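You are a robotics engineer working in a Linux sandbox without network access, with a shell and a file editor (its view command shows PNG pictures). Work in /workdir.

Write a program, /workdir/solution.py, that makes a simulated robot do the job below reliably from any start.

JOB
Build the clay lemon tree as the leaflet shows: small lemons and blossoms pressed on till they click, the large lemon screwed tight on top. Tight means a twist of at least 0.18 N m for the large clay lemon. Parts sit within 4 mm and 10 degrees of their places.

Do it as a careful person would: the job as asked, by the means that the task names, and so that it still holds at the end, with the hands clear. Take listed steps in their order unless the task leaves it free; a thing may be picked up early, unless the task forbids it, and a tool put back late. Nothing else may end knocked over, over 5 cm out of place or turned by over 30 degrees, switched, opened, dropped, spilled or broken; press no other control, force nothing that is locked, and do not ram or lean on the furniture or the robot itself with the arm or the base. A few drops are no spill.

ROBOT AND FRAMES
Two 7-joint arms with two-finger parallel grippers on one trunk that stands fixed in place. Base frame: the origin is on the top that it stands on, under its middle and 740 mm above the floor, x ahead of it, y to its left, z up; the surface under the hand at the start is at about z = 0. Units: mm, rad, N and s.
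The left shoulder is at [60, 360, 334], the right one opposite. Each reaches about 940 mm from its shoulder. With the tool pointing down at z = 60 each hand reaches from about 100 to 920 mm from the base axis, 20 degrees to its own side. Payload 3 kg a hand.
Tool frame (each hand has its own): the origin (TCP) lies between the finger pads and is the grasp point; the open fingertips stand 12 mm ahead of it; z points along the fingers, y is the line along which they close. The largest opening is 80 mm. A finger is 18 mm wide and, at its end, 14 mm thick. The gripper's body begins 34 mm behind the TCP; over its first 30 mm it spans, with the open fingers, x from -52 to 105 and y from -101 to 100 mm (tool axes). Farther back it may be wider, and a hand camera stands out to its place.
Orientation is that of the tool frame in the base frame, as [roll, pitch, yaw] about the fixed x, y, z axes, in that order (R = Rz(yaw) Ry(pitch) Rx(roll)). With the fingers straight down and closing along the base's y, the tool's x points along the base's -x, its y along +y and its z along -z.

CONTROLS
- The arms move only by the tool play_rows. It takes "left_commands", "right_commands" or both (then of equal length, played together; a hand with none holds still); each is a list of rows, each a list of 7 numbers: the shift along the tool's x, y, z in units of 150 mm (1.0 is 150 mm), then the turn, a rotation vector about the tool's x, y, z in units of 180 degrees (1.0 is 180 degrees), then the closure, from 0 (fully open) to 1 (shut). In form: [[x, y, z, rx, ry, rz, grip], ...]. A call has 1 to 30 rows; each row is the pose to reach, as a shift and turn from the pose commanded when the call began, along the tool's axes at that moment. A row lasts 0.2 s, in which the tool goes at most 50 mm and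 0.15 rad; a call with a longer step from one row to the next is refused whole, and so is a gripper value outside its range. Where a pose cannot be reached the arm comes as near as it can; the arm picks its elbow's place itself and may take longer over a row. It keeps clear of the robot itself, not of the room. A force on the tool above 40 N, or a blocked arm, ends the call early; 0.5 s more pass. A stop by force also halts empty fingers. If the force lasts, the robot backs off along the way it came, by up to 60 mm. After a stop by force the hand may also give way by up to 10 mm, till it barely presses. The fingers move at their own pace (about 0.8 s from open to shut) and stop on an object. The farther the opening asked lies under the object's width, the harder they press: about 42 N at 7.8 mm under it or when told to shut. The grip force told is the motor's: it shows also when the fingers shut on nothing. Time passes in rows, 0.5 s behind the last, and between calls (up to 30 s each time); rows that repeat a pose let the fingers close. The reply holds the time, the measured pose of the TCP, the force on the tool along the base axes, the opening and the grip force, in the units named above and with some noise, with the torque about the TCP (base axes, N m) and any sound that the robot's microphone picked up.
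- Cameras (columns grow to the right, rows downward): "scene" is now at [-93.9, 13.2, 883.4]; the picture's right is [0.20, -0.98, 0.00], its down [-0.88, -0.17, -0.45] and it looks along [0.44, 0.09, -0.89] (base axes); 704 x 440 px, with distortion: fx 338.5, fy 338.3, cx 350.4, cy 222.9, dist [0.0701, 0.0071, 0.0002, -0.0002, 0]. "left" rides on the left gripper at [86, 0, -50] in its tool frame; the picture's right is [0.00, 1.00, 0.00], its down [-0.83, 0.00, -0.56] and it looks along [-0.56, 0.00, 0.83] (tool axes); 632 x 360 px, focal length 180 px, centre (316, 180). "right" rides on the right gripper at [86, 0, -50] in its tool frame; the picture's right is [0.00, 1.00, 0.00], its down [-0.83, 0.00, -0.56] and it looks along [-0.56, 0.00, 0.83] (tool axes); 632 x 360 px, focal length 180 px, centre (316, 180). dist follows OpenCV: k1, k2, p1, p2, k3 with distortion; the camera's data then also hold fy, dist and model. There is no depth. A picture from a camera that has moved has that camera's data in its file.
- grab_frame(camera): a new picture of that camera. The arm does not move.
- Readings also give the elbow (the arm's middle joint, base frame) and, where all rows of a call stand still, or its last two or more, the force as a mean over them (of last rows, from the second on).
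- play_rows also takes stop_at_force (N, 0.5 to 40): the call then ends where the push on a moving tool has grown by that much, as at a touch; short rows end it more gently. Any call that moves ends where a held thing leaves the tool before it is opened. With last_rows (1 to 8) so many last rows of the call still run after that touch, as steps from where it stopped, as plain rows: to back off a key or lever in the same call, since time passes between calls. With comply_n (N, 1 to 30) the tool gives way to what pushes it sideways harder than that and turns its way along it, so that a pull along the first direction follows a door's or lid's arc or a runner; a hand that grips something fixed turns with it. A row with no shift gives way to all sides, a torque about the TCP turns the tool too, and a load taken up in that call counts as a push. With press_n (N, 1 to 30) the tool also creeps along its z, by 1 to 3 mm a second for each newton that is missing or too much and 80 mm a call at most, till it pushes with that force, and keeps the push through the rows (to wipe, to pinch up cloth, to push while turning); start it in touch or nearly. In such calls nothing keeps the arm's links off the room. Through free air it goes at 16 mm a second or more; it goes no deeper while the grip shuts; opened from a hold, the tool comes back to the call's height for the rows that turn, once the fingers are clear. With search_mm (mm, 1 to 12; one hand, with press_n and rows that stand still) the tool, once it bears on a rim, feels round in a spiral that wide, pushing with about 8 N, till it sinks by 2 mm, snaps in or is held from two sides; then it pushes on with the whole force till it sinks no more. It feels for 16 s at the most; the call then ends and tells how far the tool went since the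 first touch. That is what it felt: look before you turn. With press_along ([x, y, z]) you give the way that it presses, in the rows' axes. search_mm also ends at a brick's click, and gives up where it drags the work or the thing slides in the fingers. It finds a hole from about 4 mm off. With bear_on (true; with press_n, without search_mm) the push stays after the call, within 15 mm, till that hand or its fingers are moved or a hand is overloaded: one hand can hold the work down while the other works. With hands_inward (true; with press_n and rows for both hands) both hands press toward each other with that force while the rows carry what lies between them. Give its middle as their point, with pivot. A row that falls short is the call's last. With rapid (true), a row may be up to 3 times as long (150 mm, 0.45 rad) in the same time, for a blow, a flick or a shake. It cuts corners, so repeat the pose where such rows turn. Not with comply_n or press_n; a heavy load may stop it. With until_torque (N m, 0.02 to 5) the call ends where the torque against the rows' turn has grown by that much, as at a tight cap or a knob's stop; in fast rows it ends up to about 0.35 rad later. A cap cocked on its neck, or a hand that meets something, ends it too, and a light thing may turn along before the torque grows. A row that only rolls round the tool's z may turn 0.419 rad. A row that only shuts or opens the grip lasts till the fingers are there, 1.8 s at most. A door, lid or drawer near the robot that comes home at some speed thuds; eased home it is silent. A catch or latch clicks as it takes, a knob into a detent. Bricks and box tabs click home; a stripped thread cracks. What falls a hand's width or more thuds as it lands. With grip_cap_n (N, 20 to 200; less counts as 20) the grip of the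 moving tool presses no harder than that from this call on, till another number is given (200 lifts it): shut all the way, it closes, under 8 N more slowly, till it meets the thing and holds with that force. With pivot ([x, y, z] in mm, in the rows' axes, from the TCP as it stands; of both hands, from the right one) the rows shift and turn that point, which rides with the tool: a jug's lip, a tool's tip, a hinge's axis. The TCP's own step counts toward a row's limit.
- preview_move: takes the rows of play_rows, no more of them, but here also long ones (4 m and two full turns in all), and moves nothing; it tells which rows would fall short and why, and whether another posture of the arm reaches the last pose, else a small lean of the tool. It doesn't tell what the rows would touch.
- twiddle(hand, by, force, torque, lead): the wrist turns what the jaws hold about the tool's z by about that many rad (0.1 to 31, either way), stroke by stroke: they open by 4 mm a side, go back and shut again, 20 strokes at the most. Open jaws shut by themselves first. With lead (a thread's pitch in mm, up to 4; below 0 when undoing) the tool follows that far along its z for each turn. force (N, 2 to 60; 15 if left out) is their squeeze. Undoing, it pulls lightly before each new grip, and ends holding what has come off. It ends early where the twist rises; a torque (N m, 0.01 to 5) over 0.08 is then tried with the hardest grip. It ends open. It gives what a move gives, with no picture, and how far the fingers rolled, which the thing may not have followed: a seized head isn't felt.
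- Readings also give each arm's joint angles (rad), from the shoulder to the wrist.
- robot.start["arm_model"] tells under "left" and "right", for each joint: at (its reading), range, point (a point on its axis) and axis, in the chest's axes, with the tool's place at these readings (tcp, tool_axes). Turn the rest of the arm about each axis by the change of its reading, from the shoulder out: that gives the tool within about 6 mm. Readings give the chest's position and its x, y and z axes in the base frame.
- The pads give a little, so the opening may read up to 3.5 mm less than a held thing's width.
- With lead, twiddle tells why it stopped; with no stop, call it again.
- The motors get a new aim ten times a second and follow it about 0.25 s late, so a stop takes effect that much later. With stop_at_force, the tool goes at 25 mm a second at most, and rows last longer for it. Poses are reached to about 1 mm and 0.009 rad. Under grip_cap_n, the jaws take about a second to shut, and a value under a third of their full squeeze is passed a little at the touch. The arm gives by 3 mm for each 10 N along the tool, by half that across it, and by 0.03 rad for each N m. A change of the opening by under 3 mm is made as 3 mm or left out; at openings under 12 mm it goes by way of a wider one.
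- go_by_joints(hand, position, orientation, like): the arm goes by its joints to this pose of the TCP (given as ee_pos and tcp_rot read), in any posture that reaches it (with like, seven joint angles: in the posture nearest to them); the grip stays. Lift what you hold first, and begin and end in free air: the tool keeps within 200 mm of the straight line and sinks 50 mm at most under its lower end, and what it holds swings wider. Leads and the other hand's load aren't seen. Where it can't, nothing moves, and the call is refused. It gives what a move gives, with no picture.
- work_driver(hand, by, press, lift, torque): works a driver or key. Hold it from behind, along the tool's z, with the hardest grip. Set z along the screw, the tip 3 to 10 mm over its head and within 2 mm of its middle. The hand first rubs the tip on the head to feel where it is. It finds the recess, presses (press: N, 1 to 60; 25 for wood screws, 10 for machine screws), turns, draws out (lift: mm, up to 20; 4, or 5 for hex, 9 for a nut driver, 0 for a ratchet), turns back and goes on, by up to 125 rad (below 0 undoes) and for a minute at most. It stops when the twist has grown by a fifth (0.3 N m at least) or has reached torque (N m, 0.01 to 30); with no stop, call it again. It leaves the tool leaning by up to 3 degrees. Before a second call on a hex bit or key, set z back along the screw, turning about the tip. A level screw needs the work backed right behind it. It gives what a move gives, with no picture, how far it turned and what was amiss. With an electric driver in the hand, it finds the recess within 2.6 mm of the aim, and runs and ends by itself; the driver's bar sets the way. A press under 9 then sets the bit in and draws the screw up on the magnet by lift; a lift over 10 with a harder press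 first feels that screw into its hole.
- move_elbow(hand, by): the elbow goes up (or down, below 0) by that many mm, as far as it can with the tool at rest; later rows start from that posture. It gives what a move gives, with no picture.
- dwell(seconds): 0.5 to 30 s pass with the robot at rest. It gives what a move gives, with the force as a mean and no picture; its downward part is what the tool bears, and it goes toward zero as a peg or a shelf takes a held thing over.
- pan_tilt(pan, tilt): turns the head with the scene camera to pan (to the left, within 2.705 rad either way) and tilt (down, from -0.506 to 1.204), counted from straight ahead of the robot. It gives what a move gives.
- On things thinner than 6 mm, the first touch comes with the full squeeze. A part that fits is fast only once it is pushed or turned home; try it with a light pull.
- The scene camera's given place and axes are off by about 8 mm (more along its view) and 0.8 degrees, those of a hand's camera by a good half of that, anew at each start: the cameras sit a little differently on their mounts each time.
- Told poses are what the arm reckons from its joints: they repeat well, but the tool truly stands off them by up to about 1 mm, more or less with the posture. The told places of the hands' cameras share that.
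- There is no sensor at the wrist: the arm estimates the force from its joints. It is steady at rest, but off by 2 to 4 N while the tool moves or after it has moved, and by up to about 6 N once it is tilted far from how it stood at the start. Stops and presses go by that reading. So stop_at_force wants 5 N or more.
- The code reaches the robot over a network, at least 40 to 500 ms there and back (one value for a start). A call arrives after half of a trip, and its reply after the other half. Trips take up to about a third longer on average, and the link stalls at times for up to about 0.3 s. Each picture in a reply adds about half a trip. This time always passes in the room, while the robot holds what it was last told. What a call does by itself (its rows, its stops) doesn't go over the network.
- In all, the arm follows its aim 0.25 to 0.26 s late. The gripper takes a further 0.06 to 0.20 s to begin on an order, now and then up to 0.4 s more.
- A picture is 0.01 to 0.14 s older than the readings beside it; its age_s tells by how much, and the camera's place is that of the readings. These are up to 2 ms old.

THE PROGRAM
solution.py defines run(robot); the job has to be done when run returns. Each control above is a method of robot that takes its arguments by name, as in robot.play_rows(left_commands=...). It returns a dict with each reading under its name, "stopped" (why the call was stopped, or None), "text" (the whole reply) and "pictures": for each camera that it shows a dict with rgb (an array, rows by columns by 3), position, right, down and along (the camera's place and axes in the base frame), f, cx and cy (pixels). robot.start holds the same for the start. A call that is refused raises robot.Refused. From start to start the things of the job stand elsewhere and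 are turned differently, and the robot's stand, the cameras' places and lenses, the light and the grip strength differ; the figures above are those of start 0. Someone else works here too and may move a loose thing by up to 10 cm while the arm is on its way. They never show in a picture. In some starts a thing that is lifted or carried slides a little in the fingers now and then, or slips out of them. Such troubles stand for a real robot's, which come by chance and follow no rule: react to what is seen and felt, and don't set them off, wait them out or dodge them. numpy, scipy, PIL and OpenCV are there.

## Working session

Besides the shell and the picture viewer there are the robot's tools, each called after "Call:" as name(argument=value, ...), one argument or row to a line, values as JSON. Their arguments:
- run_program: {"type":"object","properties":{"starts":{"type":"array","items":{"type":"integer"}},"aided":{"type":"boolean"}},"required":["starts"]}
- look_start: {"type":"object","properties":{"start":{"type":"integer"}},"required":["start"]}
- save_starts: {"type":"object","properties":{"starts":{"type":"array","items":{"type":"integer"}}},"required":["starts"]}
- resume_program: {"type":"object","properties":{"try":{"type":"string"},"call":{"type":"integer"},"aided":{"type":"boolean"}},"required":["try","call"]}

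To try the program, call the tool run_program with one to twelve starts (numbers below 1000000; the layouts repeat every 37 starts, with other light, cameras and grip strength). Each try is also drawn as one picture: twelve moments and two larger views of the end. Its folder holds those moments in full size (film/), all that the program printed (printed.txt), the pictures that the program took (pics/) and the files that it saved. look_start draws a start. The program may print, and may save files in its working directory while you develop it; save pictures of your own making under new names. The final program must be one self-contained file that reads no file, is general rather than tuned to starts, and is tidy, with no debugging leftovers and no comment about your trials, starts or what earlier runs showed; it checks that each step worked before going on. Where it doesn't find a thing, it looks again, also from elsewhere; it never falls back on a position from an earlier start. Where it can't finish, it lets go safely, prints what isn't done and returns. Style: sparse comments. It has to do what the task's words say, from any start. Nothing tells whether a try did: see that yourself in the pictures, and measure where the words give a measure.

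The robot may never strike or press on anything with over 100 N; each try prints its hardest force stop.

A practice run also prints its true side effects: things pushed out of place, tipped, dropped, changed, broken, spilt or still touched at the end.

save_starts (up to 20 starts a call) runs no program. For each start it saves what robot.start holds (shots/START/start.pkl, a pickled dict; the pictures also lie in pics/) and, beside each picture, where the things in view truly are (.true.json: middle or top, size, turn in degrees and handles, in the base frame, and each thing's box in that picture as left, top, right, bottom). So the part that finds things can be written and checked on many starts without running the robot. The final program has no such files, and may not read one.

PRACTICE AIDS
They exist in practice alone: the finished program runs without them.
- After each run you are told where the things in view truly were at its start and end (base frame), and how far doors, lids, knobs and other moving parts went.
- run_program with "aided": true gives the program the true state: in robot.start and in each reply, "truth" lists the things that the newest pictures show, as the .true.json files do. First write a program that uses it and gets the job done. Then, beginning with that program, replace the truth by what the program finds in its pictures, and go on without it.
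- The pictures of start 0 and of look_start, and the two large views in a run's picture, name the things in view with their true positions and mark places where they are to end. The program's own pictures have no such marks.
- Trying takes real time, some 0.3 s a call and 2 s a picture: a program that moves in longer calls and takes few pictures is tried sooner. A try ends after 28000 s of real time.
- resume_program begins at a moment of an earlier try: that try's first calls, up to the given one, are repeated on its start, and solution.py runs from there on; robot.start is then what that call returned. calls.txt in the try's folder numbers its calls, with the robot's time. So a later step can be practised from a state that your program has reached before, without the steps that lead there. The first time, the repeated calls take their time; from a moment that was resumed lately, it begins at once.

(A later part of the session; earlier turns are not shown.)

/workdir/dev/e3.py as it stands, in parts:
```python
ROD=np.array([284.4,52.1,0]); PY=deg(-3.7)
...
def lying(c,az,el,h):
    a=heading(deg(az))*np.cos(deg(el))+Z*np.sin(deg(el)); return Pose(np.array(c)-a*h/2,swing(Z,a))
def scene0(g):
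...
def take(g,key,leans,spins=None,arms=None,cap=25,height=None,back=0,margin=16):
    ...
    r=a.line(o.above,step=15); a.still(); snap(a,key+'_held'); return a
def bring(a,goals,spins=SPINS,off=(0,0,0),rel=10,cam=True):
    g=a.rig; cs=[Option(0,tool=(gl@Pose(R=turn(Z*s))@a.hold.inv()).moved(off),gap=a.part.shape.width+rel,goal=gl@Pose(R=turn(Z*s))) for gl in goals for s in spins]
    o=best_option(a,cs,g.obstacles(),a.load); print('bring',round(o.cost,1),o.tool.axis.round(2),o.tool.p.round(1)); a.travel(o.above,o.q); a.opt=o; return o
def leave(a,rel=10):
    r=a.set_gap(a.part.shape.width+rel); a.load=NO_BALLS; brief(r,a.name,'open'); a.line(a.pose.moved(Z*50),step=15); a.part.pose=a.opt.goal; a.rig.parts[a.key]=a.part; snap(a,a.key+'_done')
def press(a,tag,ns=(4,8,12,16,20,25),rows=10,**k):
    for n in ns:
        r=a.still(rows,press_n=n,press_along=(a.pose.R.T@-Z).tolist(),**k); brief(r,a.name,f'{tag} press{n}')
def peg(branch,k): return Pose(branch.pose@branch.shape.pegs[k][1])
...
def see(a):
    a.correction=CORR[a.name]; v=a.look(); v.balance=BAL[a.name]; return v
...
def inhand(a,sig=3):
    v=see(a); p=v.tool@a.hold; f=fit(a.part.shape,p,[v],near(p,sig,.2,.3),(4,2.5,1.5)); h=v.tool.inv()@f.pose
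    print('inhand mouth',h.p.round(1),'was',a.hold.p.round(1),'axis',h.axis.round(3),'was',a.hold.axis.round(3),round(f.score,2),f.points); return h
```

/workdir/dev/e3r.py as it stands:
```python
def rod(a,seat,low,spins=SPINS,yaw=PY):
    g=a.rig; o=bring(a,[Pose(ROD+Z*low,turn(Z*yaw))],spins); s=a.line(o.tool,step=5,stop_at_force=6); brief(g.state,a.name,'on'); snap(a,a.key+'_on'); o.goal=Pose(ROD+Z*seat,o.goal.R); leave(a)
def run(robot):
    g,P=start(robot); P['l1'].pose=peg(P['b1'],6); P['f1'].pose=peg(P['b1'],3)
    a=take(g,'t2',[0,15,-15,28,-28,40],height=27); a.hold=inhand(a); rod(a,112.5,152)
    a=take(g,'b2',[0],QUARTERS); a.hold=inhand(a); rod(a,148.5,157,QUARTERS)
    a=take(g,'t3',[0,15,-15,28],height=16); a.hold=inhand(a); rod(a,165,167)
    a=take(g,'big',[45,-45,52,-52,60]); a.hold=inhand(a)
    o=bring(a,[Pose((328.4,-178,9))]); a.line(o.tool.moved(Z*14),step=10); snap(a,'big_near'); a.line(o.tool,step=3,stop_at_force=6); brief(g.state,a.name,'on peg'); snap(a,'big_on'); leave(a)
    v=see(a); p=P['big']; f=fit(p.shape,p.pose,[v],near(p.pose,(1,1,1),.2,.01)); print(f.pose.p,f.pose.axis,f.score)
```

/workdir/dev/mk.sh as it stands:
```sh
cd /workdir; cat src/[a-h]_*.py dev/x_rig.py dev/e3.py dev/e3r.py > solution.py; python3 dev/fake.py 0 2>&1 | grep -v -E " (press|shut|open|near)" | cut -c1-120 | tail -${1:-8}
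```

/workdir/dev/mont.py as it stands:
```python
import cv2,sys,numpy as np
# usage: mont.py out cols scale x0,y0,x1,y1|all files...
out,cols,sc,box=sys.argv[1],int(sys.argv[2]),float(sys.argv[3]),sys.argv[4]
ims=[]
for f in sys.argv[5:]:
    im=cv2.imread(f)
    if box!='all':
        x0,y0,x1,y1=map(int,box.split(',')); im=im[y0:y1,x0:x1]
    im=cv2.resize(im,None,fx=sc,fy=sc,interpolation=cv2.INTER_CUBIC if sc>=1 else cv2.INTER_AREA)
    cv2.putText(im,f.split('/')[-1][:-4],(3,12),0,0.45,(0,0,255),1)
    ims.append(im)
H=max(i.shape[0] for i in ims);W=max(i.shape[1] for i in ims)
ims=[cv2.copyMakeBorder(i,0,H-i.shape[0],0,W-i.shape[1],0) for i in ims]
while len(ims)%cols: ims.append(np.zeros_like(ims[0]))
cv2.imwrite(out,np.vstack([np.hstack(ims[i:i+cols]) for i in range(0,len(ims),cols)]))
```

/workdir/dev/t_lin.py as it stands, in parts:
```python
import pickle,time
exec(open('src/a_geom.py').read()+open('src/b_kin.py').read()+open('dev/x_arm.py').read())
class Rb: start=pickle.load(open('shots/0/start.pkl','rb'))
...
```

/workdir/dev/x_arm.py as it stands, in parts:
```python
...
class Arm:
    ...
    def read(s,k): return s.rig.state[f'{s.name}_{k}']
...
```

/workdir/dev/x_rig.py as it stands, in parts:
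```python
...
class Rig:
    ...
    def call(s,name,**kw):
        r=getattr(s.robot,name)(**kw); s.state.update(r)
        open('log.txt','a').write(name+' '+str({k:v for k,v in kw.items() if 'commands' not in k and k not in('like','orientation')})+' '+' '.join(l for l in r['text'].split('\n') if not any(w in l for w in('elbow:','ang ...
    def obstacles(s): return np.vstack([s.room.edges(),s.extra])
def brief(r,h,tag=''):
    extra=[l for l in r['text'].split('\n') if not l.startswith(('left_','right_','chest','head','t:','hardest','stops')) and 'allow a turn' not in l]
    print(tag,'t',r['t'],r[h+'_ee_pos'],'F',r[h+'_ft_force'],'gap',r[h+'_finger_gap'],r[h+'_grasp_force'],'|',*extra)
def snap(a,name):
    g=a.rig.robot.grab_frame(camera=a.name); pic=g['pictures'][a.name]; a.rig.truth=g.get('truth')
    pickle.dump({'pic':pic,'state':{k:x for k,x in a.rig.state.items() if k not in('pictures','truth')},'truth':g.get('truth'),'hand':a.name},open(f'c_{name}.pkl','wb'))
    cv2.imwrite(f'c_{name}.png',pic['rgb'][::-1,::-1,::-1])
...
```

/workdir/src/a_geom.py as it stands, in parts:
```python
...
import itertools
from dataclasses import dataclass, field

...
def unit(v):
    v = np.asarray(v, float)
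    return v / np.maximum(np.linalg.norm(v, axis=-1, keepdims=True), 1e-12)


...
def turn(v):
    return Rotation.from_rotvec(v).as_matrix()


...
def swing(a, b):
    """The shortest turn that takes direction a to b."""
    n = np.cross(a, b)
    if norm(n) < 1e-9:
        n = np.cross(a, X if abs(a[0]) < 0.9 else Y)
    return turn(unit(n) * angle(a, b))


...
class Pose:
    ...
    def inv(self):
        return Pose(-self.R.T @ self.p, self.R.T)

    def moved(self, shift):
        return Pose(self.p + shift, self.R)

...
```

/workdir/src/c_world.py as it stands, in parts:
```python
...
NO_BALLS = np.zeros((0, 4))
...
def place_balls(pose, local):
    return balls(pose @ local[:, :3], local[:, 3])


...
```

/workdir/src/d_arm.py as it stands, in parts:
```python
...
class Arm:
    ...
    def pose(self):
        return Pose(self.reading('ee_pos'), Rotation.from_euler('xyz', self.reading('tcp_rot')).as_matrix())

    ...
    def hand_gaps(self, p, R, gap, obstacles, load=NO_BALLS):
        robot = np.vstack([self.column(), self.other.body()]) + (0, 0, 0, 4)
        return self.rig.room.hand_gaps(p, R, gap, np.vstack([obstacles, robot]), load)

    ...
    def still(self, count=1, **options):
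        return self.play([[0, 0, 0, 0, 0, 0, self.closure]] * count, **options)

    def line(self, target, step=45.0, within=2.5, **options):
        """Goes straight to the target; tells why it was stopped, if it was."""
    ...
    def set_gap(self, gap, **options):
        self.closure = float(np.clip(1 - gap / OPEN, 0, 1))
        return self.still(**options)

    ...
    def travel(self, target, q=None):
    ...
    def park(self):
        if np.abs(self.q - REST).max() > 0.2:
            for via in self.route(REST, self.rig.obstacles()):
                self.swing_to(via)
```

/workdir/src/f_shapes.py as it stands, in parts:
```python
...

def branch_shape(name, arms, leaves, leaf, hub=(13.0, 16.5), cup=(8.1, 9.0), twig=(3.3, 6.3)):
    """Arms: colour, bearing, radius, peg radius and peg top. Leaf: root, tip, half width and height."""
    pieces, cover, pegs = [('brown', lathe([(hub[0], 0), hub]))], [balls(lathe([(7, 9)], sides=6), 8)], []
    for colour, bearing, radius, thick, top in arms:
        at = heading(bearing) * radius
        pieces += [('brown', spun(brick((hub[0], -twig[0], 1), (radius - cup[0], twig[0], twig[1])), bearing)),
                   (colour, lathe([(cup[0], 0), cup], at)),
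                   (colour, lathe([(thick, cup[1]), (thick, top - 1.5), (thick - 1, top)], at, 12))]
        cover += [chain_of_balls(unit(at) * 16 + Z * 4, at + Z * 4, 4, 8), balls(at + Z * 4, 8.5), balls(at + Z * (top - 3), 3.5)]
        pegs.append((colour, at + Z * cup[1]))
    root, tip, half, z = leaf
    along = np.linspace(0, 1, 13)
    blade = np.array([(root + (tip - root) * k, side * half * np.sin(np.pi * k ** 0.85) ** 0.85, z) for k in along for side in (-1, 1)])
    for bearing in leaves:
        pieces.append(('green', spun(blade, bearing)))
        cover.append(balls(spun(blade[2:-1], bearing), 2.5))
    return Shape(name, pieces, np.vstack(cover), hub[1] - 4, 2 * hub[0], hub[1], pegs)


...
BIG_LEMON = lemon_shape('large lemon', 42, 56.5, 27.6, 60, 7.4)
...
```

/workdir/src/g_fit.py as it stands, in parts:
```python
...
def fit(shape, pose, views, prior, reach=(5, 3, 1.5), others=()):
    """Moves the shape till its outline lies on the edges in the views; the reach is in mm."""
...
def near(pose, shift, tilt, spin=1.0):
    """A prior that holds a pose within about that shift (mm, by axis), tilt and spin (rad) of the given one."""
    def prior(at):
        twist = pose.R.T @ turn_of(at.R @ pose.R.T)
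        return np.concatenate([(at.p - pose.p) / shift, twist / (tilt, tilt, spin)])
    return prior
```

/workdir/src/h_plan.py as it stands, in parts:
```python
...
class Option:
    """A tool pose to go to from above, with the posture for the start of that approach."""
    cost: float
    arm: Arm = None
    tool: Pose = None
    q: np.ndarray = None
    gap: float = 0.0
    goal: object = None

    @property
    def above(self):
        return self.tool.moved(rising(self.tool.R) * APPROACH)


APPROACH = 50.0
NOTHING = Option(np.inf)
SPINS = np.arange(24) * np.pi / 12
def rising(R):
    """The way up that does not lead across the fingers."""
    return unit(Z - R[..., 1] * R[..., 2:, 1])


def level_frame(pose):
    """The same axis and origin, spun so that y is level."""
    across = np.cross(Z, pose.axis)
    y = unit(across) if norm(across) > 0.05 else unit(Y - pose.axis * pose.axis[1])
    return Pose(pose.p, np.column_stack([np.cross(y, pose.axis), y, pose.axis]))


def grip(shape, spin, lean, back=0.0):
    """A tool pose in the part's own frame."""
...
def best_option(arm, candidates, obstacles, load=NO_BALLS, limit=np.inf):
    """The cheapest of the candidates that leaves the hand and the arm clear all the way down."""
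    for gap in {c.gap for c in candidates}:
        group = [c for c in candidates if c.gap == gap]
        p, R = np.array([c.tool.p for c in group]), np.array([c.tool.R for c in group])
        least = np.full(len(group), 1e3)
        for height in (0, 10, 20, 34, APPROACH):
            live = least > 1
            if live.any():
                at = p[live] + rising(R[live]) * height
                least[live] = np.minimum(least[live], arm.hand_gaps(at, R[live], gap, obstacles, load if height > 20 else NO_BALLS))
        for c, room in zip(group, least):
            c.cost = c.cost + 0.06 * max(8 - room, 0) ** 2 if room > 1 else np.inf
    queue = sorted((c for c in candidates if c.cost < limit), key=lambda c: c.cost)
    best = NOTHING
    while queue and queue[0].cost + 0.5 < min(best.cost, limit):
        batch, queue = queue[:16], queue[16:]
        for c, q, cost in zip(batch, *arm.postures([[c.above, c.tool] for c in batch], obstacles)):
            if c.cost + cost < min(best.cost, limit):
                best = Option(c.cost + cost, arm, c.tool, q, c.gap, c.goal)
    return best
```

```bash
cd /workdir && python3 - <<'EOF'
s=open('src/h_plan.py').read()
s=s.replace("    goal: object = None\n","    goal: object = None\n    lift: float = 50.0\n").replace("rising(self.tool.R) * APPROACH","rising(self.tool.R) * self.lift").replace("APPROACH = 50.0\n","")
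s=s.replace("""        for height in (0, 10, 20, 34, APPROACH):
            live = least > 1
            if live.any():
                at = p[live] + rising(R[live]) * height
                least[live] = np.minimum(least[live], arm.hand_gaps(at, R[live], gap, obstacles, load if height > 20 else NO_BALLS))
""","""        up = rising(R) * np.array([[c.lift] for c in group])
        for share in (0, 0.2, 0.4, 0.7, 1):
            live = least > 1
            if live.any():
                room = arm.hand_gaps(p[live] + up[live] * share, R[live], gap, obstacles, load if share == 1 else NO_BALLS)
                least[live] = np.minimum(least[live], room)
""")
s=s.replace("best = Option(c.cost + cost, arm, c.tool, q, c.gap, c.goal)","best = replace(c, cost=c.cost + cost, arm=arm, q=q)")
open('src/h_plan.py','w').write(s)
s=open('src/a_geom.py').read()
s=s.replace("import dataclass, field","import dataclass, field, replace")
open('src/a_geom.py','w').write(s)
s=open('dev/e3.py').read()
s=s.replace("rel=10,cam=True","rel=10,lift=50").replace("goal=gl@Pose(R=turn(Z*s)))","goal=gl@Pose(R=turn(Z*s)),lift=lift)").replace("f.points); return h","f.points); return h if type(a.rig.robot).__name__!='Fake' else a.hold")
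open('dev/e3.py','w').write(s)
s=open('dev/e3r.py').read()
s=s.replace("turn(Z*yaw))],spins)","turn(Z*yaw))],spins,lift=225-low)")
open('dev/e3r.py','w').write(s)
EOF
sh dev/mk.sh 20 | grep -v inhand
```

```text
b2 right 0.7 [-0.16 -0.   -0.99]
bring 0.9 [-0. -0. -1.] [284.4  52.1 177. ]
on t 0.0 [284.4, 52.1, 177.0] F [0.0, 0.0, 0.0] gap 22 0.0 | 
open t 0.0 [284.4, 52.1, 177.0] F [0.0, 0.0, 0.0] gap 36.0 0.0 | 
t3 right 1.9 [ 0.  0. -1.]
bring 0.3 [ 0.  0. -1.] [284.4  52.1 183. ]
on t 0.0 [284.4, 52.1, 183.0] F [0.0, 0.0, 0.0] gap 22 0.0 | 
open t 0.0 [284.4, 52.1, 183.0] F [0.0, 0.0, 0.0] gap 32.0 0.0 | 
Traceback (most recent call last):
  File "/workdir/dev/fake.py", line 33, in <module>
    os.makedirs('/tmp/fake',exist_ok=True); os.chdir('/tmp/fake'); ns['run'](Fake(int(sys.argv[1]),ns))
                                                                   ~~~~~~~~~^^^^^^^^^^^^^^^^^^^^^^^^^^^
  File "solution.py", line 993, in run
  File "solution.py", line 957, in take
    print(key,a.name,round(o.cost,1),o.tool.axis.round(2)); a.set_gap(o.gap); a.travel(o.above,o.q); a.still(); snap(a,k
              ^^^^^^
AttributeError: 'NoneType' object has no attribute 'name'
```

```bash
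cd /workdir && python3 - <<'EOF'
s=open('dev/e3r.py').read()
s=s.replace("    a=take(g,'big',[45,-45,52,-52,60]); a.hold=inhand(a)\n","""    a=take(g,'big',[84,-84,75,-75]); a.hold=inhand(a); gl=lying((380,330,9+21.5),-90,6,60)
    o=bring(a,[level_frame(gl)],[s for s in np.arange(72)*np.pi/36 if abs((level_frame(gl)@Pose(R=turn(Z*s))@a.hold.inv()).R[2,1])<.05]); a.line(o.tool,step=5,stop_at_force=6); brief(g.state,a.name,'laid'); leave(a)
    v=see(a); p=P['big']; f=fit(p.shape,p.pose,[v],near(p.pose,(8,8,1),.2,.01),(8,5,3,1.5)); print(f.pose.p,p.pose.p,f.pose.axis,f.score)
    if f.score>.4: p.pose=f.pose
    a=take(g,'big',[45,-45,40,-40,52,-52,60]); a.hold=inhand(a)
""").replace("[Pose((328.4,-178,9))]","[Pose((328.4,-178,9)),Pose((386.4,-178,9)),Pose((216.2,216,9))]")
open('dev/e3r.py','w').write(s)
EOF
sh dev/mk.sh 10 | grep -v inhand
```

```text
bring 0.9 [ 0.01  0.16 -0.99] [380.  332.4  30.2]
laid t 0.0 [380.0, 332.4, 30.2] F [0.0, 0.0, 0.0] gap 22 0.0 | 
open t 0.0 [380.0, 332.4, 30.2] F [0.0, 0.0, 0.0] gap 52.0 0.0 | 
[380.         359.83565686  27.3641461 ] [380.         359.83565686  27.3641461 ] [ 6.08969028e-17 -9.94521895e-01  1.04
big right 0.6 [-0.    0.41 -0.91]
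bring 1.3 [-0.66 -0.56 -0.5 ] [216.2 216.   36.6]
on peg t 0.0 [216.2, 216.0, 36.6] F [0.0, 0.0, 0.0] gap 22 0.0 | 
open t 0.0 [216.2, 216.0, 36.6] F [0.0, 0.0, 0.0] gap 52.0 0.0 | 
[216.2 216.    9. ] [0. 0. 1.] 0.0
```

Call:
resume_program(
  try="018_start0",
  call=96,
  aided=true,
)

```text
start 0: the program crashed; ended at 279 s after 92 calls; force stops 0; side effects: tree tip is still touched; picture: runs/019_start0/film.png
truly, at the start (base frame, mm): majolica pot middle [284.0, 52.0, 100.0], turned -4.0 degrees; long trunk piece middle [240.0, 380.0, 27.0], turned -177.0 degrees; long trunk piece middle [242.0, 459.0, 18.0], turned 31.0 degrees; short trunk piece middle [216.0, 274.0, 18.0], turned -90.0 degrees; large leafy branch middle [368.0, 303.0, 19.0], turned -90.0 degrees; small leafy branch middle [476.0, -289.0, 19.0], turned 84.0 degrees; small clay lemon middle [354.0, -109.0, 25.0], turned -120.0 degrees; small clay lemon middle [363.0, -268.0, 25.0], turned -103.0 degrees; small clay lemon middle [270.0, -236.0, 31.0], turned -90.0 degrees; small clay lemon middle [265.0, -311.0, 25.0], turned -11.0 degrees; white clay blossom middle [437.0, -50.0, 10.0], turned -34.0 degrees; white clay blossom middle [220.0, -129.0, 20.0], turned 83.0 degrees; white clay blossom middle [212.0, -236.0, 20.0], turned -90.0 degrees; white clay blossom middle [212.0, -294.0, 20.0], turned -90.0 degrees; small clay lemon middle [194.0, -51.0, 15.0], turned 115.0 degrees; small clay lemon middle [343.0, -212.0, 25.0], turned -145.0 degrees
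truly, at the end (base frame, mm): majolica pot middle [284.0, 52.0, 100.0], turned -4.0 degrees; short trunk piece middle [285.0, 52.0, 177.0], turned -94.0 degrees; large leafy branch middle [284.0, 52.0, 106.0], turned -94.0 degrees; small leafy branch middle [284.0, 52.0, 160.0], turned 86.0 degrees; small clay lemon middle [354.0, -109.0, 25.0], turned -120.0 degrees; small clay lemon middle [363.0, -268.0, 25.0], turned -103.0 degrees; small clay lemon middle [232.0, 5.0, 126.0], turned -45.0 degrees; small clay lemon middle [265.0, -311.0, 25.0], turned -11.0 degrees; white clay blossom middle [437.0, -50.0, 10.0], turned -34.0 degrees; white clay blossom middle [280.0, -22.0, 115.0], turned 24.0 degrees; white clay blossom middle [212.0, -236.0, 20.0], turned -90.0 degrees; white clay blossom middle [212.0, -294.0, 20.0], turned -90.0 degrees; small clay lemon middle [194.0, -51.0, 15.0], turned 115.0 degrees; small clay lemon middle [343.0, -212.0, 25.0], turned -145.0 degrees; small clay lemon middle [366.0, -365.0, 15.0], turned -99.0 degrees; small clay lemon middle [270.0, -178.0, 31.0], turned -42.0 degrees
, 2.1] gap 24.5 24.4 |
inhand mouth [-0.3 -0.2 19.1] was [ 0.  0. 20.] axis [ 0.011 -0.005 -1.   ] was [-0. -0. -1.] 0.65 836
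bring 1.3 [-0.01 -0.   -1.  ] [284.4  52.4 176.1]
on t 194.6 [283.9, 52.1, 176.2] F [-0.3, 0.3, 0.7] gap 24.5 24.4 |
open t 195.9 [284.0, 52.1, 176.5] F [-0.2, 0.4, 1.2] gap 35.6 0.1 |
t3 right 1.8 [ 0.  0. -1.]
t3 shut t 211.7 [216.1, 274.7, 25.4] F [0.5, 0.5, 2.4] gap 21.4 23.9 |
inhand mouth [ 0.2 -0.1 15.8] was [ 0.  0. 16.] axis [-0.018  0.011 -1.   ] was [ 0.  0. -1.] 0.98 63
bring 0.3 [-0.02  0.01 -1.  ] [284.5  52.  182.8]
on t 222.2 [284.8, 52.2, 184.6] F [-0.3, -0.7, 2.9] gap 21.4 23.8 | stopped in row 12 (right hand): the force on the tool changed by as much as was asked; the commanded pose now lies on the row's line, as far along as the tool got
open t 223.5 [284.8, 52.2, 184.6] F [0.0, -0.5, 2.3] gap 32.3 0.2 |
big right 4.7 [-0.1   0.12 -0.99]
big shut t 239.1 [207.0, 188.8, 30.9] F [-0.7, -0.7, 1.8] gap 41.2 25.3 |
inhand mouth [28.2  0.8  4.2] was [26.7  0.   7.1] axis [-0.994 -0.064 -0.09 ] was [-0.966 -0.    -0.259] 0.44 147
bring 1.5 [ 0.01 -0.01 -1.  ] [381.  331.7  32. ]
laid t 257.0 [380.8, 331.5, 31.9] F [0.0, -0.7, 1.7] gap 41.2 25.4 |
open t 258.1 [380.8, 331.4, 31.8] F [-0.3, -0.9, 1.7] gap 52.2 0.0 |
[379.02866861 348.58260859  27.99852703] [380.         359.83565686  27.3641461 ] [ 0.05322091 -0.99856995  0.00505891] 0.7913625521075368
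big left 1.1 [-0.04  0.76 -0.65]
big shut t 275.9 [380.5, 321.0, 27.9] F [1.6, 2.2, 2.0] gap 41.3 22.4 |
inhand mouth [22.8  0.7 19.6] was [17.7  0.  21.1] axis [-0.712 -0.02  -0.702] was [-0.643 -0.    -0.766] 0.57 112
Traceback (most recent call last):
  File "solution.py", line 998, in run
    o=bring(a,[Pose((328.4,-178,9)),Pose((386.4,-178,9)),Pose((216.2,216,9))]); a.line(o.tool.moved(Z*14),step=10); snap(a,'big_near'); a.line(o.tool,step=3,stop_at_force=6); brief(g.state,a.name,'on peg'); snap(a,'big_on'); leave(a)
  File "solution.py", line 963, in bring
    o=best_option(a,cs,g.obstacles(),a.load); print('bring',round(o.cost,1),o.tool.axis.round(2),o.tool.p.round(1)); a.travel(o.above,o.q); a.opt=o; return o
                                                                            ^^^^^^^^^^^
AttributeError: 'NoneType' object has no attribute 'axis'
```

```bash
cd /workdir && sed -i 's/hub=(13.0, 16.5)/hub=(12.6, 18.0)/' src/f_shapes.py; tail -12 runs/019_start0/calls.txt | head -3; cd runs/019_start0; python3 ../../dev/mont.py ../../pics/m1.png 3 1.5 116,0,516,300 c_t2_held.png c_b2_on.png c_t3_on.png c_big_done.png c_big_pre.png c_big_held.png
```

```text
177 261.6 s go_by_joints
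178 266.4 s go_by_joints
179 267.8 s play_rows
```

View /workdir/pics/m1.png

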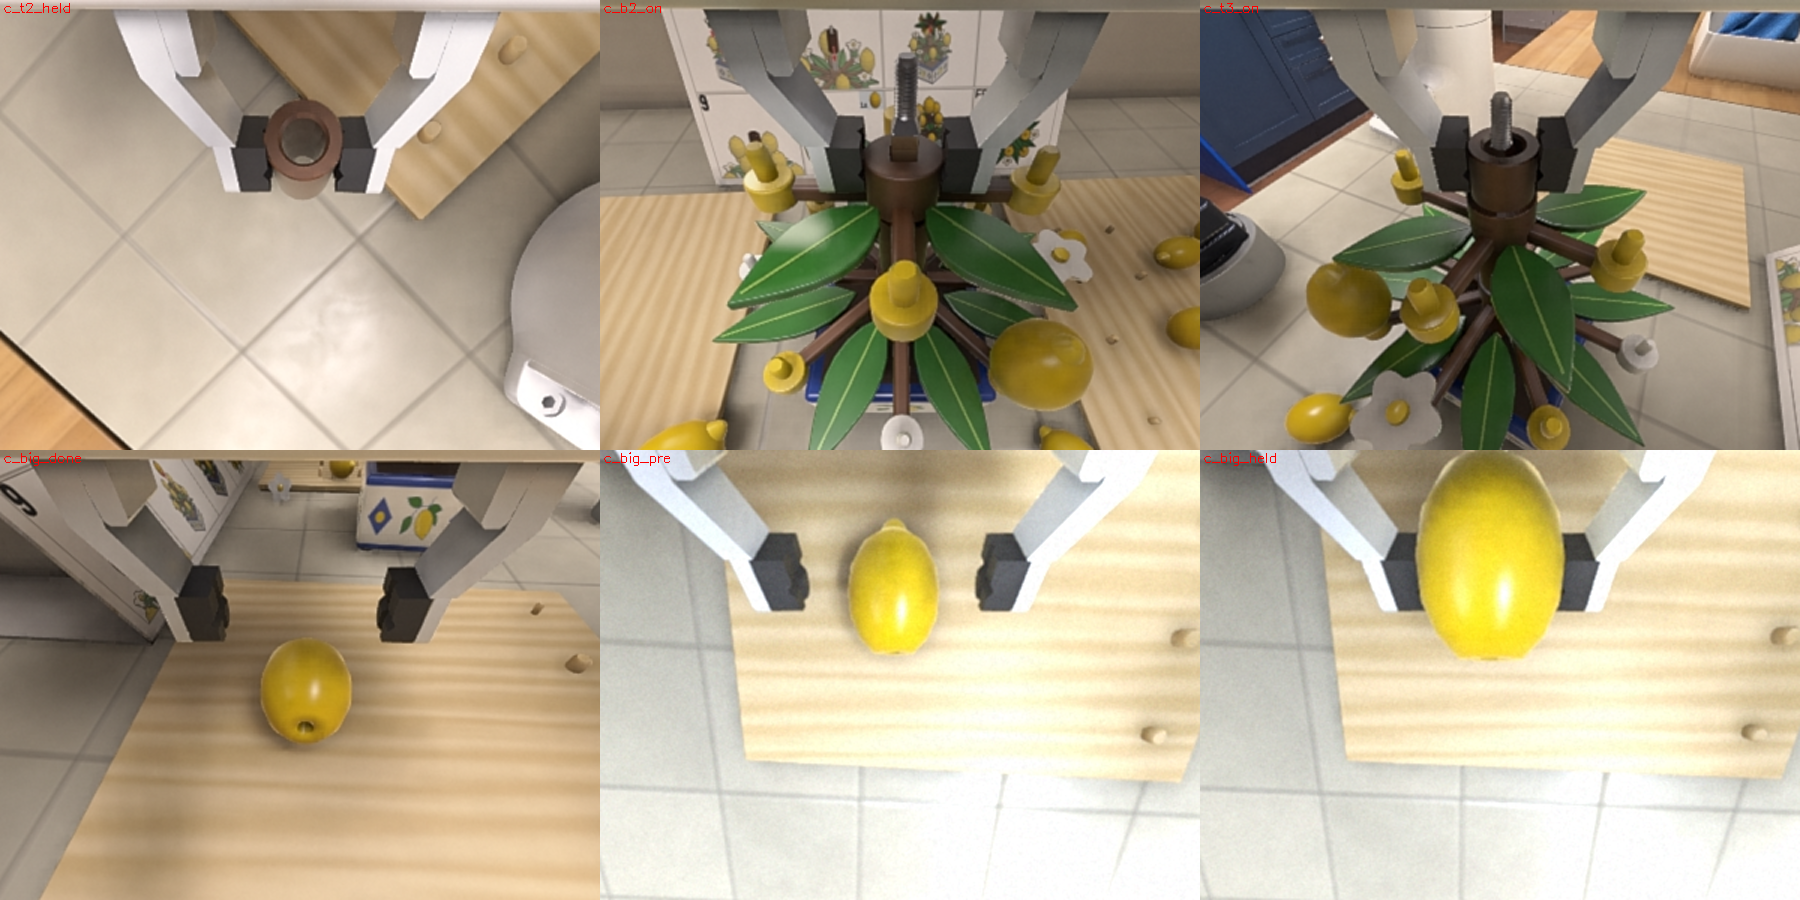

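```bash
cd /workdir && tail -3 runs/019_start0/calls.txt; cat > dev/e3r.py <<'EOF'
def stack(g,P):
    P['l1'].pose=peg(P['b1'],6); P['f1'].pose=peg(P['b1'],3)
    for k,z in(('t2',114),('b2',150),('t3',168)): P[k].pose=Pose(ROD+Z*z,turn(Z*PY))
def run(robot):
    g=Rig(robot); P=scene0(g); stack(g,P); a=g.left; a.part=P.pop('big'); a.key='big'; a.closure=1.
    a.hold=Pose((20.5,.3,19),swing(Z,unit([-.712,-.02,-.702]))); a.hold=inhand(a); a.load=place_balls(a.hold,BIG_LEMON.balls)
    o=bring(a,[Pose(ROD+Z*190)]); a.line(o.tool.moved(Z*13),step=10); a.still(); snap(a,'big_near'); brief(g.state,a.name,'near')
    press(a,'big',(4,4,8)); snap(a,'big_on'); print((a.pose@inhand(a)).p); o.goal=a.pose@a.hold; leave(a)
    v=see(a); p=P['big']; f=fit(p.shape,p.pose,[v],near(p.pose,(1,1,3),.2,.01)); print(f.pose.p,f.pose.axis,f.score)
    p.pose=Pose(ROD+Z*f.pose.p[2]) if f.score>.3 else Pose(ROD+Z*196)
    a.park(); o=min((best_option(b,[Option(0,tool=p.pose@grip(p.shape,s,0,2),gap=56) for s in SPINS],g.obstacles(p)) for b in g.arms),key=lambda o:o.cost); a=o.arm
    a.set_gap(56); a.travel(o.above,o.q); a.line(o.tool,step=10,stop_at_force=6); snap(a,'tw0')
    for i in range(3):
        r=g.call('twiddle',hand=a.name,by=12.0,force=15,torque=.25,lead=1.5); brief(r,a.name,'tw'); print(r[a.name+'_wrist_torque']); snap(a,f'tw{i+1}')
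    a.set_gap(60); a.line(a.pose.moved(Z*60)); snap(a,'tw_done')
EOF
sh dev/mk.sh 10 | grep -v inhand
```

```text
186 278.2 s play_rows
187 278.4 s grab_frame
188 278.6 s grab_frame
[284.38443809  52.11394313 202.96206733]
open t 0.0 [283.7, 52.7, 230.9] F [0.0, 0.0, 0.0] gap 52.0 0.2 | 
[284.42407543  52.14943724 203.18686001] [-0.05996364  0.01639447  0.99806592] 0.025731265831794112
tw t 0.0 [284.4, 52.1, 225.6] F [0.0, 0.0, 0.0] gap 56.0 0.0 | 
[0.0, 0.0, 0.0]
tw t 0.0 [284.4, 52.1, 225.6] F [0.0, 0.0, 0.0] gap 56.0 0.0 | 
[0.0, 0.0, 0.0]
tw t 0.0 [284.4, 52.1, 225.6] F [0.0, 0.0, 0.0] gap 56.0 0.0 | 
[0.0, 0.0, 0.0]
```

Call:
resume_program(
  try="019_start0",
  call=188,
  aided=true,
)

```text
start 0: the program ran to its end; ended at 444 s after 32 calls; force stops 0; side effects: none; picture: runs/020_start0/film.png
truly, at the start (base frame, mm): majolica pot middle [284.0, 52.0, 100.0], turned -4.0 degrees; long trunk piece middle [240.0, 380.0, 27.0], turned -177.0 degrees; long trunk piece middle [242.0, 459.0, 18.0], turned 31.0 degrees; short trunk piece middle [216.0, 274.0, 18.0], turned -90.0 degrees; large leafy branch middle [368.0, 303.0, 19.0], turned -90.0 degrees; small leafy branch middle [476.0, -289.0, 19.0], turned 84.0 degrees; small clay lemon middle [354.0, -109.0, 25.0], turned -120.0 degrees; small clay lemon middle [363.0, -268.0, 25.0], turned -103.0 degrees; small clay lemon middle [270.0, -236.0, 31.0], turned -90.0 degrees; small clay lemon middle [265.0, -311.0, 25.0], turned -11.0 degrees; white clay blossom middle [437.0, -50.0, 10.0], turned -34.0 degrees; white clay blossom middle [220.0, -129.0, 20.0], turned 83.0 degrees; white clay blossom middle [212.0, -236.0, 20.0], turned -90.0 degrees; white clay blossom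 middle [212.0, -294.0, 20.0], turned -90.0 degrees; small clay lemon middle [194.0, -51.0, 15.0], turned 115.0 degrees; small clay lemon middle [343.0, -212.0, 25.0], turned -145.0 degrees
truly, at the end (base frame, mm): majolica pot middle [284.0, 52.0, 100.0], turned -4.0 degrees; long trunk piece middle [285.0, 51.0, 132.0], turned 124.0 degrees; short trunk piece middle [285.0, 52.0, 177.0], turned -94.0 degrees; large leafy branch middle [285.0, 52.0, 106.0], turned -94.0 degrees; small leafy branch middle [285.0, 52.0, 160.0], turned 86.0 degrees; small clay lemon middle [354.0, -109.0, 25.0], turned -120.0 degrees; small clay lemon middle [363.0, -268.0, 25.0], turned -103.0 degrees; small clay lemon middle [232.0, 6.0, 127.0], turned -45.0 degrees; small clay lemon middle [265.0, -311.0, 25.0], turned -11.0 degrees; white clay blossom middle [280.0, -22.0, 116.0], turned 24.0 degrees; white clay blossom middle [212.0, -236.0, 20.0], turned -90.0 degrees; white clay blossom middle [212.0, -294.0, 20.0], turned -90.0 degrees; small clay lemon middle [194.0, -51.0, 15.0], turned 115.0 degrees; small clay lemon middle [343.0, -212.0, 25.0], turned -145.0 degrees; small clay lemon middle [366.0, -365.0, 15.0], turned -99.0 degrees; small clay lemon middle [270.0, -178.0, 31.0], turned -42.0 degrees
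inhand mouth [23.2  0.6 19.2] was [20.5  0.3 19. ] axis [-0.727 -0.014 -0.687] was [-0.712 -0.02  -0.702] 0.57 109
bring 0.3 [-0.33  0.65 -0.69] [283.6  53.9 220. ]
near t 287.5 [283.6, 54.4, 233.3] F [2.4, 2.5, 0.7] gap 41.3 23.5 |
big press4 t 290.4 [283.8, 54.4, 228.8] F [2.3, 2.6, 0.3] gap 41.3 23.7 |
big press4 t 293.0 [283.6, 54.1, 220.7] F [1.7, 2.0, -0.1] gap 41.3 23.3 |
big press8 t 295.7 [283.6, 53.5, 218.2] F [-0.3, 3.3, 7.3] gap 41.3 22.7 |
inhand mouth [21.4 -6.  17.5] was [23.2  0.6 19.2] axis [-0.688  0.322 -0.65 ] was [-0.727 -0.014 -0.687] 0.37 112
[290.13890922  54.77430718 190.68867686]
open t 297.6 [283.6, 53.6, 218.2] F [0.7, 1.7, 0.7] gap 52.4 0.0 |
[284.70533811  51.17092783 188.81589003] [ 0.02697619 -0.04952103  0.99840871] 0.5868797924787091
tw t 367.8 [284.7, 51.5, 216.0] F [-0.1, 0.3, 0.4] gap 64.1 0.1 | fingers rolled: 12.008 strokes: 6
[0.01, -0.12, 0.01]
tw t 415.4 [284.0, 52.7, 213.9] F [0.7, -1.4, 0.0] gap 64.1 0.1 | fingers rolled: 12.008 strokes: 5
[0.24, 0.07, -0.04]
tw t 441.7 [284.1, 51.9, 213.5] F [0.2, -1.0, 0.4] gap 64.1 0.0 | fingers rolled: 1.012 strokes: 3 stopped: the twist at the wrist rose to the torque asked for
[0.12, -0.07, 0.07]
```

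```bash
cd /workdir
tail -7 runs/020_start0/calls.txt; grep twiddle runs/020_start0/log.txt | tail -1; cat > dev/e3r.py <<'EOF'
def run(robot):
    g=Rig(robot); a=min(g.arms,key=lambda a:a.pose.p[2])
    for tq in (.25,.35,.5,.7,1.0,1.5):
        r=g.call('twiddle',hand=a.name,by=3.0,force=15,torque=tq,lead=.8); brief(r,a.name,f'tw{tq}'); snap(a,'x'); print([(t['centre'],t['yaw']) for t in g.truth if 'pot' in t['name'] or 'large' in t['name']])
EOF
sh dev/mk.sh 1 >/dev/null
```

```text
214 415.4 s twiddle
215 415.5 s grab_frame
216 441.7 s twiddle
217 441.9 s grab_frame
218 443.0 s play_rows
219 444.1 s play_rows
220 444.2 s grab_frame
twiddle {'hand': 'right', 'by': 12.0, 'force': 15, 'torque': 0.25, 'lead': 1.5} t: 441.7 left_ee_pos: [333.1, 359.7, 658.7] left_tcp_rot: [3.124, 0.04, 2.742] left_ft_force: [2.1, 0.2, -0.6] left_mean force: [2.02, 0.29, -0.61] left_wrist_torque: [0.01, 0.26, -0.09] left_finger_gap: 52.4 left_grasp_force: 0.0 right_ee_pos: [284.1, 51.9, 213.5] right_tcp_rot: [3.14, -0.005, -0.599] right_ft_force: [0.2, -1.0, 0.4] right_mean force: [0.2, -0.96, 0.45] right_wrist_torque: [0.12, -0.07, 0.07] right_finger_gap: 64.1 right_grasp_force: 0.0 fingers rolled: 1.012 strokes: 3 stopped: the twist at the wrist rose to the torque asked for
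```

Call:
resume_program(
  try="020_start0",
  call=217,
  aided=true,
)

```text
start 0: the program ran to its end; ended at 546 s after 14 calls; force stops 0; side effects: none; picture: runs/021_start0/film.png
truly, at the start (base frame, mm): majolica pot middle [284.0, 52.0, 100.0], turned -4.0 degrees; long trunk piece middle [240.0, 380.0, 27.0], turned -177.0 degrees; long trunk piece middle [242.0, 459.0, 18.0], turned 31.0 degrees; short trunk piece middle [216.0, 274.0, 18.0], turned -90.0 degrees; large leafy branch middle [368.0, 303.0, 19.0], turned -90.0 degrees; small leafy branch middle [476.0, -289.0, 19.0], turned 84.0 degrees; small clay lemon middle [354.0, -109.0, 25.0], turned -120.0 degrees; small clay lemon middle [363.0, -268.0, 25.0], turned -103.0 degrees; small clay lemon middle [270.0, -236.0, 31.0], turned -90.0 degrees; small clay lemon middle [265.0, -311.0, 25.0], turned -11.0 degrees; white clay blossom middle [437.0, -50.0, 10.0], turned -34.0 degrees; white clay blossom middle [220.0, -129.0, 20.0], turned 83.0 degrees; white clay blossom middle [212.0, -236.0, 20.0], turned -90.0 degrees; white clay blossom middle [212.0, -294.0, 20.0], turned -90.0 degrees; small clay lemon middle [194.0, -51.0, 15.0], turned 115.0 degrees; small clay lemon middle [343.0, -212.0, 25.0], turned -145.0 degrees
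truly, at the end (base frame, mm): majolica pot middle [276.0, 54.0, 100.0], turned -36.0 degrees; long trunk piece middle [276.0, 54.0, 78.0], turned -178.0 degrees; long trunk piece middle [276.0, 53.0, 132.0], turned 91.0 degrees; short trunk piece middle [277.0, 54.0, 177.0], turned -127.0 degrees; large leafy branch middle [276.0, 54.0, 106.0], turned -126.0 degrees; small leafy branch middle [277.0, 54.0, 160.0], turned 54.0 degrees; small clay lemon middle [354.0, -109.0, 25.0], turned -120.0 degrees; small clay lemon middle [363.0, -268.0, 25.0], turned -103.0 degrees; small clay lemon middle [207.0, 43.0, 127.0], turned -78.0 degrees; small clay lemon middle [265.0, -311.0, 25.0], turned -11.0 degrees; white clay blossom middle [437.0, -50.0, 10.0], turned -34.0 degrees; white clay blossom middle [233.0, -6.0, 116.0], turned -9.0 degrees; white clay blossom middle [212.0, -236.0, 20.0], turned -90.0 degrees; white clay blossom middle [212.0, -294.0, 20.0], turned -90.0 degrees; small clay lemon middle [194.0, -51.0, 15.0], turned 115.0 degrees; small clay lemon middle [343.0, -212.0, 25.0], turned -145.0 degrees
tw0.25 t 456.3 [284.1, 52.1, 213.1] F [0.1, -0.4, 0.6] gap 64.1 0.0 | fingers rolled: 0.0 strokes: 2 stopped: the twist at the wrist rose to the torque asked for
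[([284.0, 52.0, 100.0], -4.0), ([285.0, 52.0, 106.0], -94.0)]
tw0.35 t 470.3 [284.2, 52.0, 212.4] F [-0.3, 0.1, 0.6] gap 64.1 0.0 | fingers rolled: 0.017 strokes: 2 stopped: the twist at the wrist rose to the torque asked for
[([284.0, 52.0, 100.0], -4.0), ([285.0, 52.0, 106.0], -94.0)]
tw0.5 t 484.8 [284.1, 52.2, 212.1] F [0.4, -0.4, 0.8] gap 64.0 0.1 | fingers rolled: 0.017 strokes: 2 stopped: the twist at the wrist rose to the torque asked for
[([284.0, 52.0, 100.0], -4.0), ([285.0, 52.0, 106.0], -94.0)]
tw0.7 t 506.0 [278.9, 52.9, 211.7] F [0.3, 0.3, -1.2] gap 63.6 0.0 | fingers rolled: 3.002 strokes: 3
[([279.0, 52.0, 100.0], -116.0), ([279.0, 52.0, 106.0], 154.0)]
tw1.0 t 527.3 [276.8, 51.9, 213.1] F [0.5, -0.6, -0.5] gap 63.0 0.0 | fingers rolled: 3.002 strokes: 3
[([276.0, 51.0, 100.0], 110.0), ([276.0, 51.0, 106.0], 19.0)]
tw1.5 t 545.9 [276.1, 54.0, 212.8] F [0.2, -1.2, 0.1] gap 63.6 0.0 | fingers rolled: 3.002 strokes: 2
[([276.0, 54.0, 100.0], -36.0), ([276.0, 54.0, 106.0], -126.0)]
```

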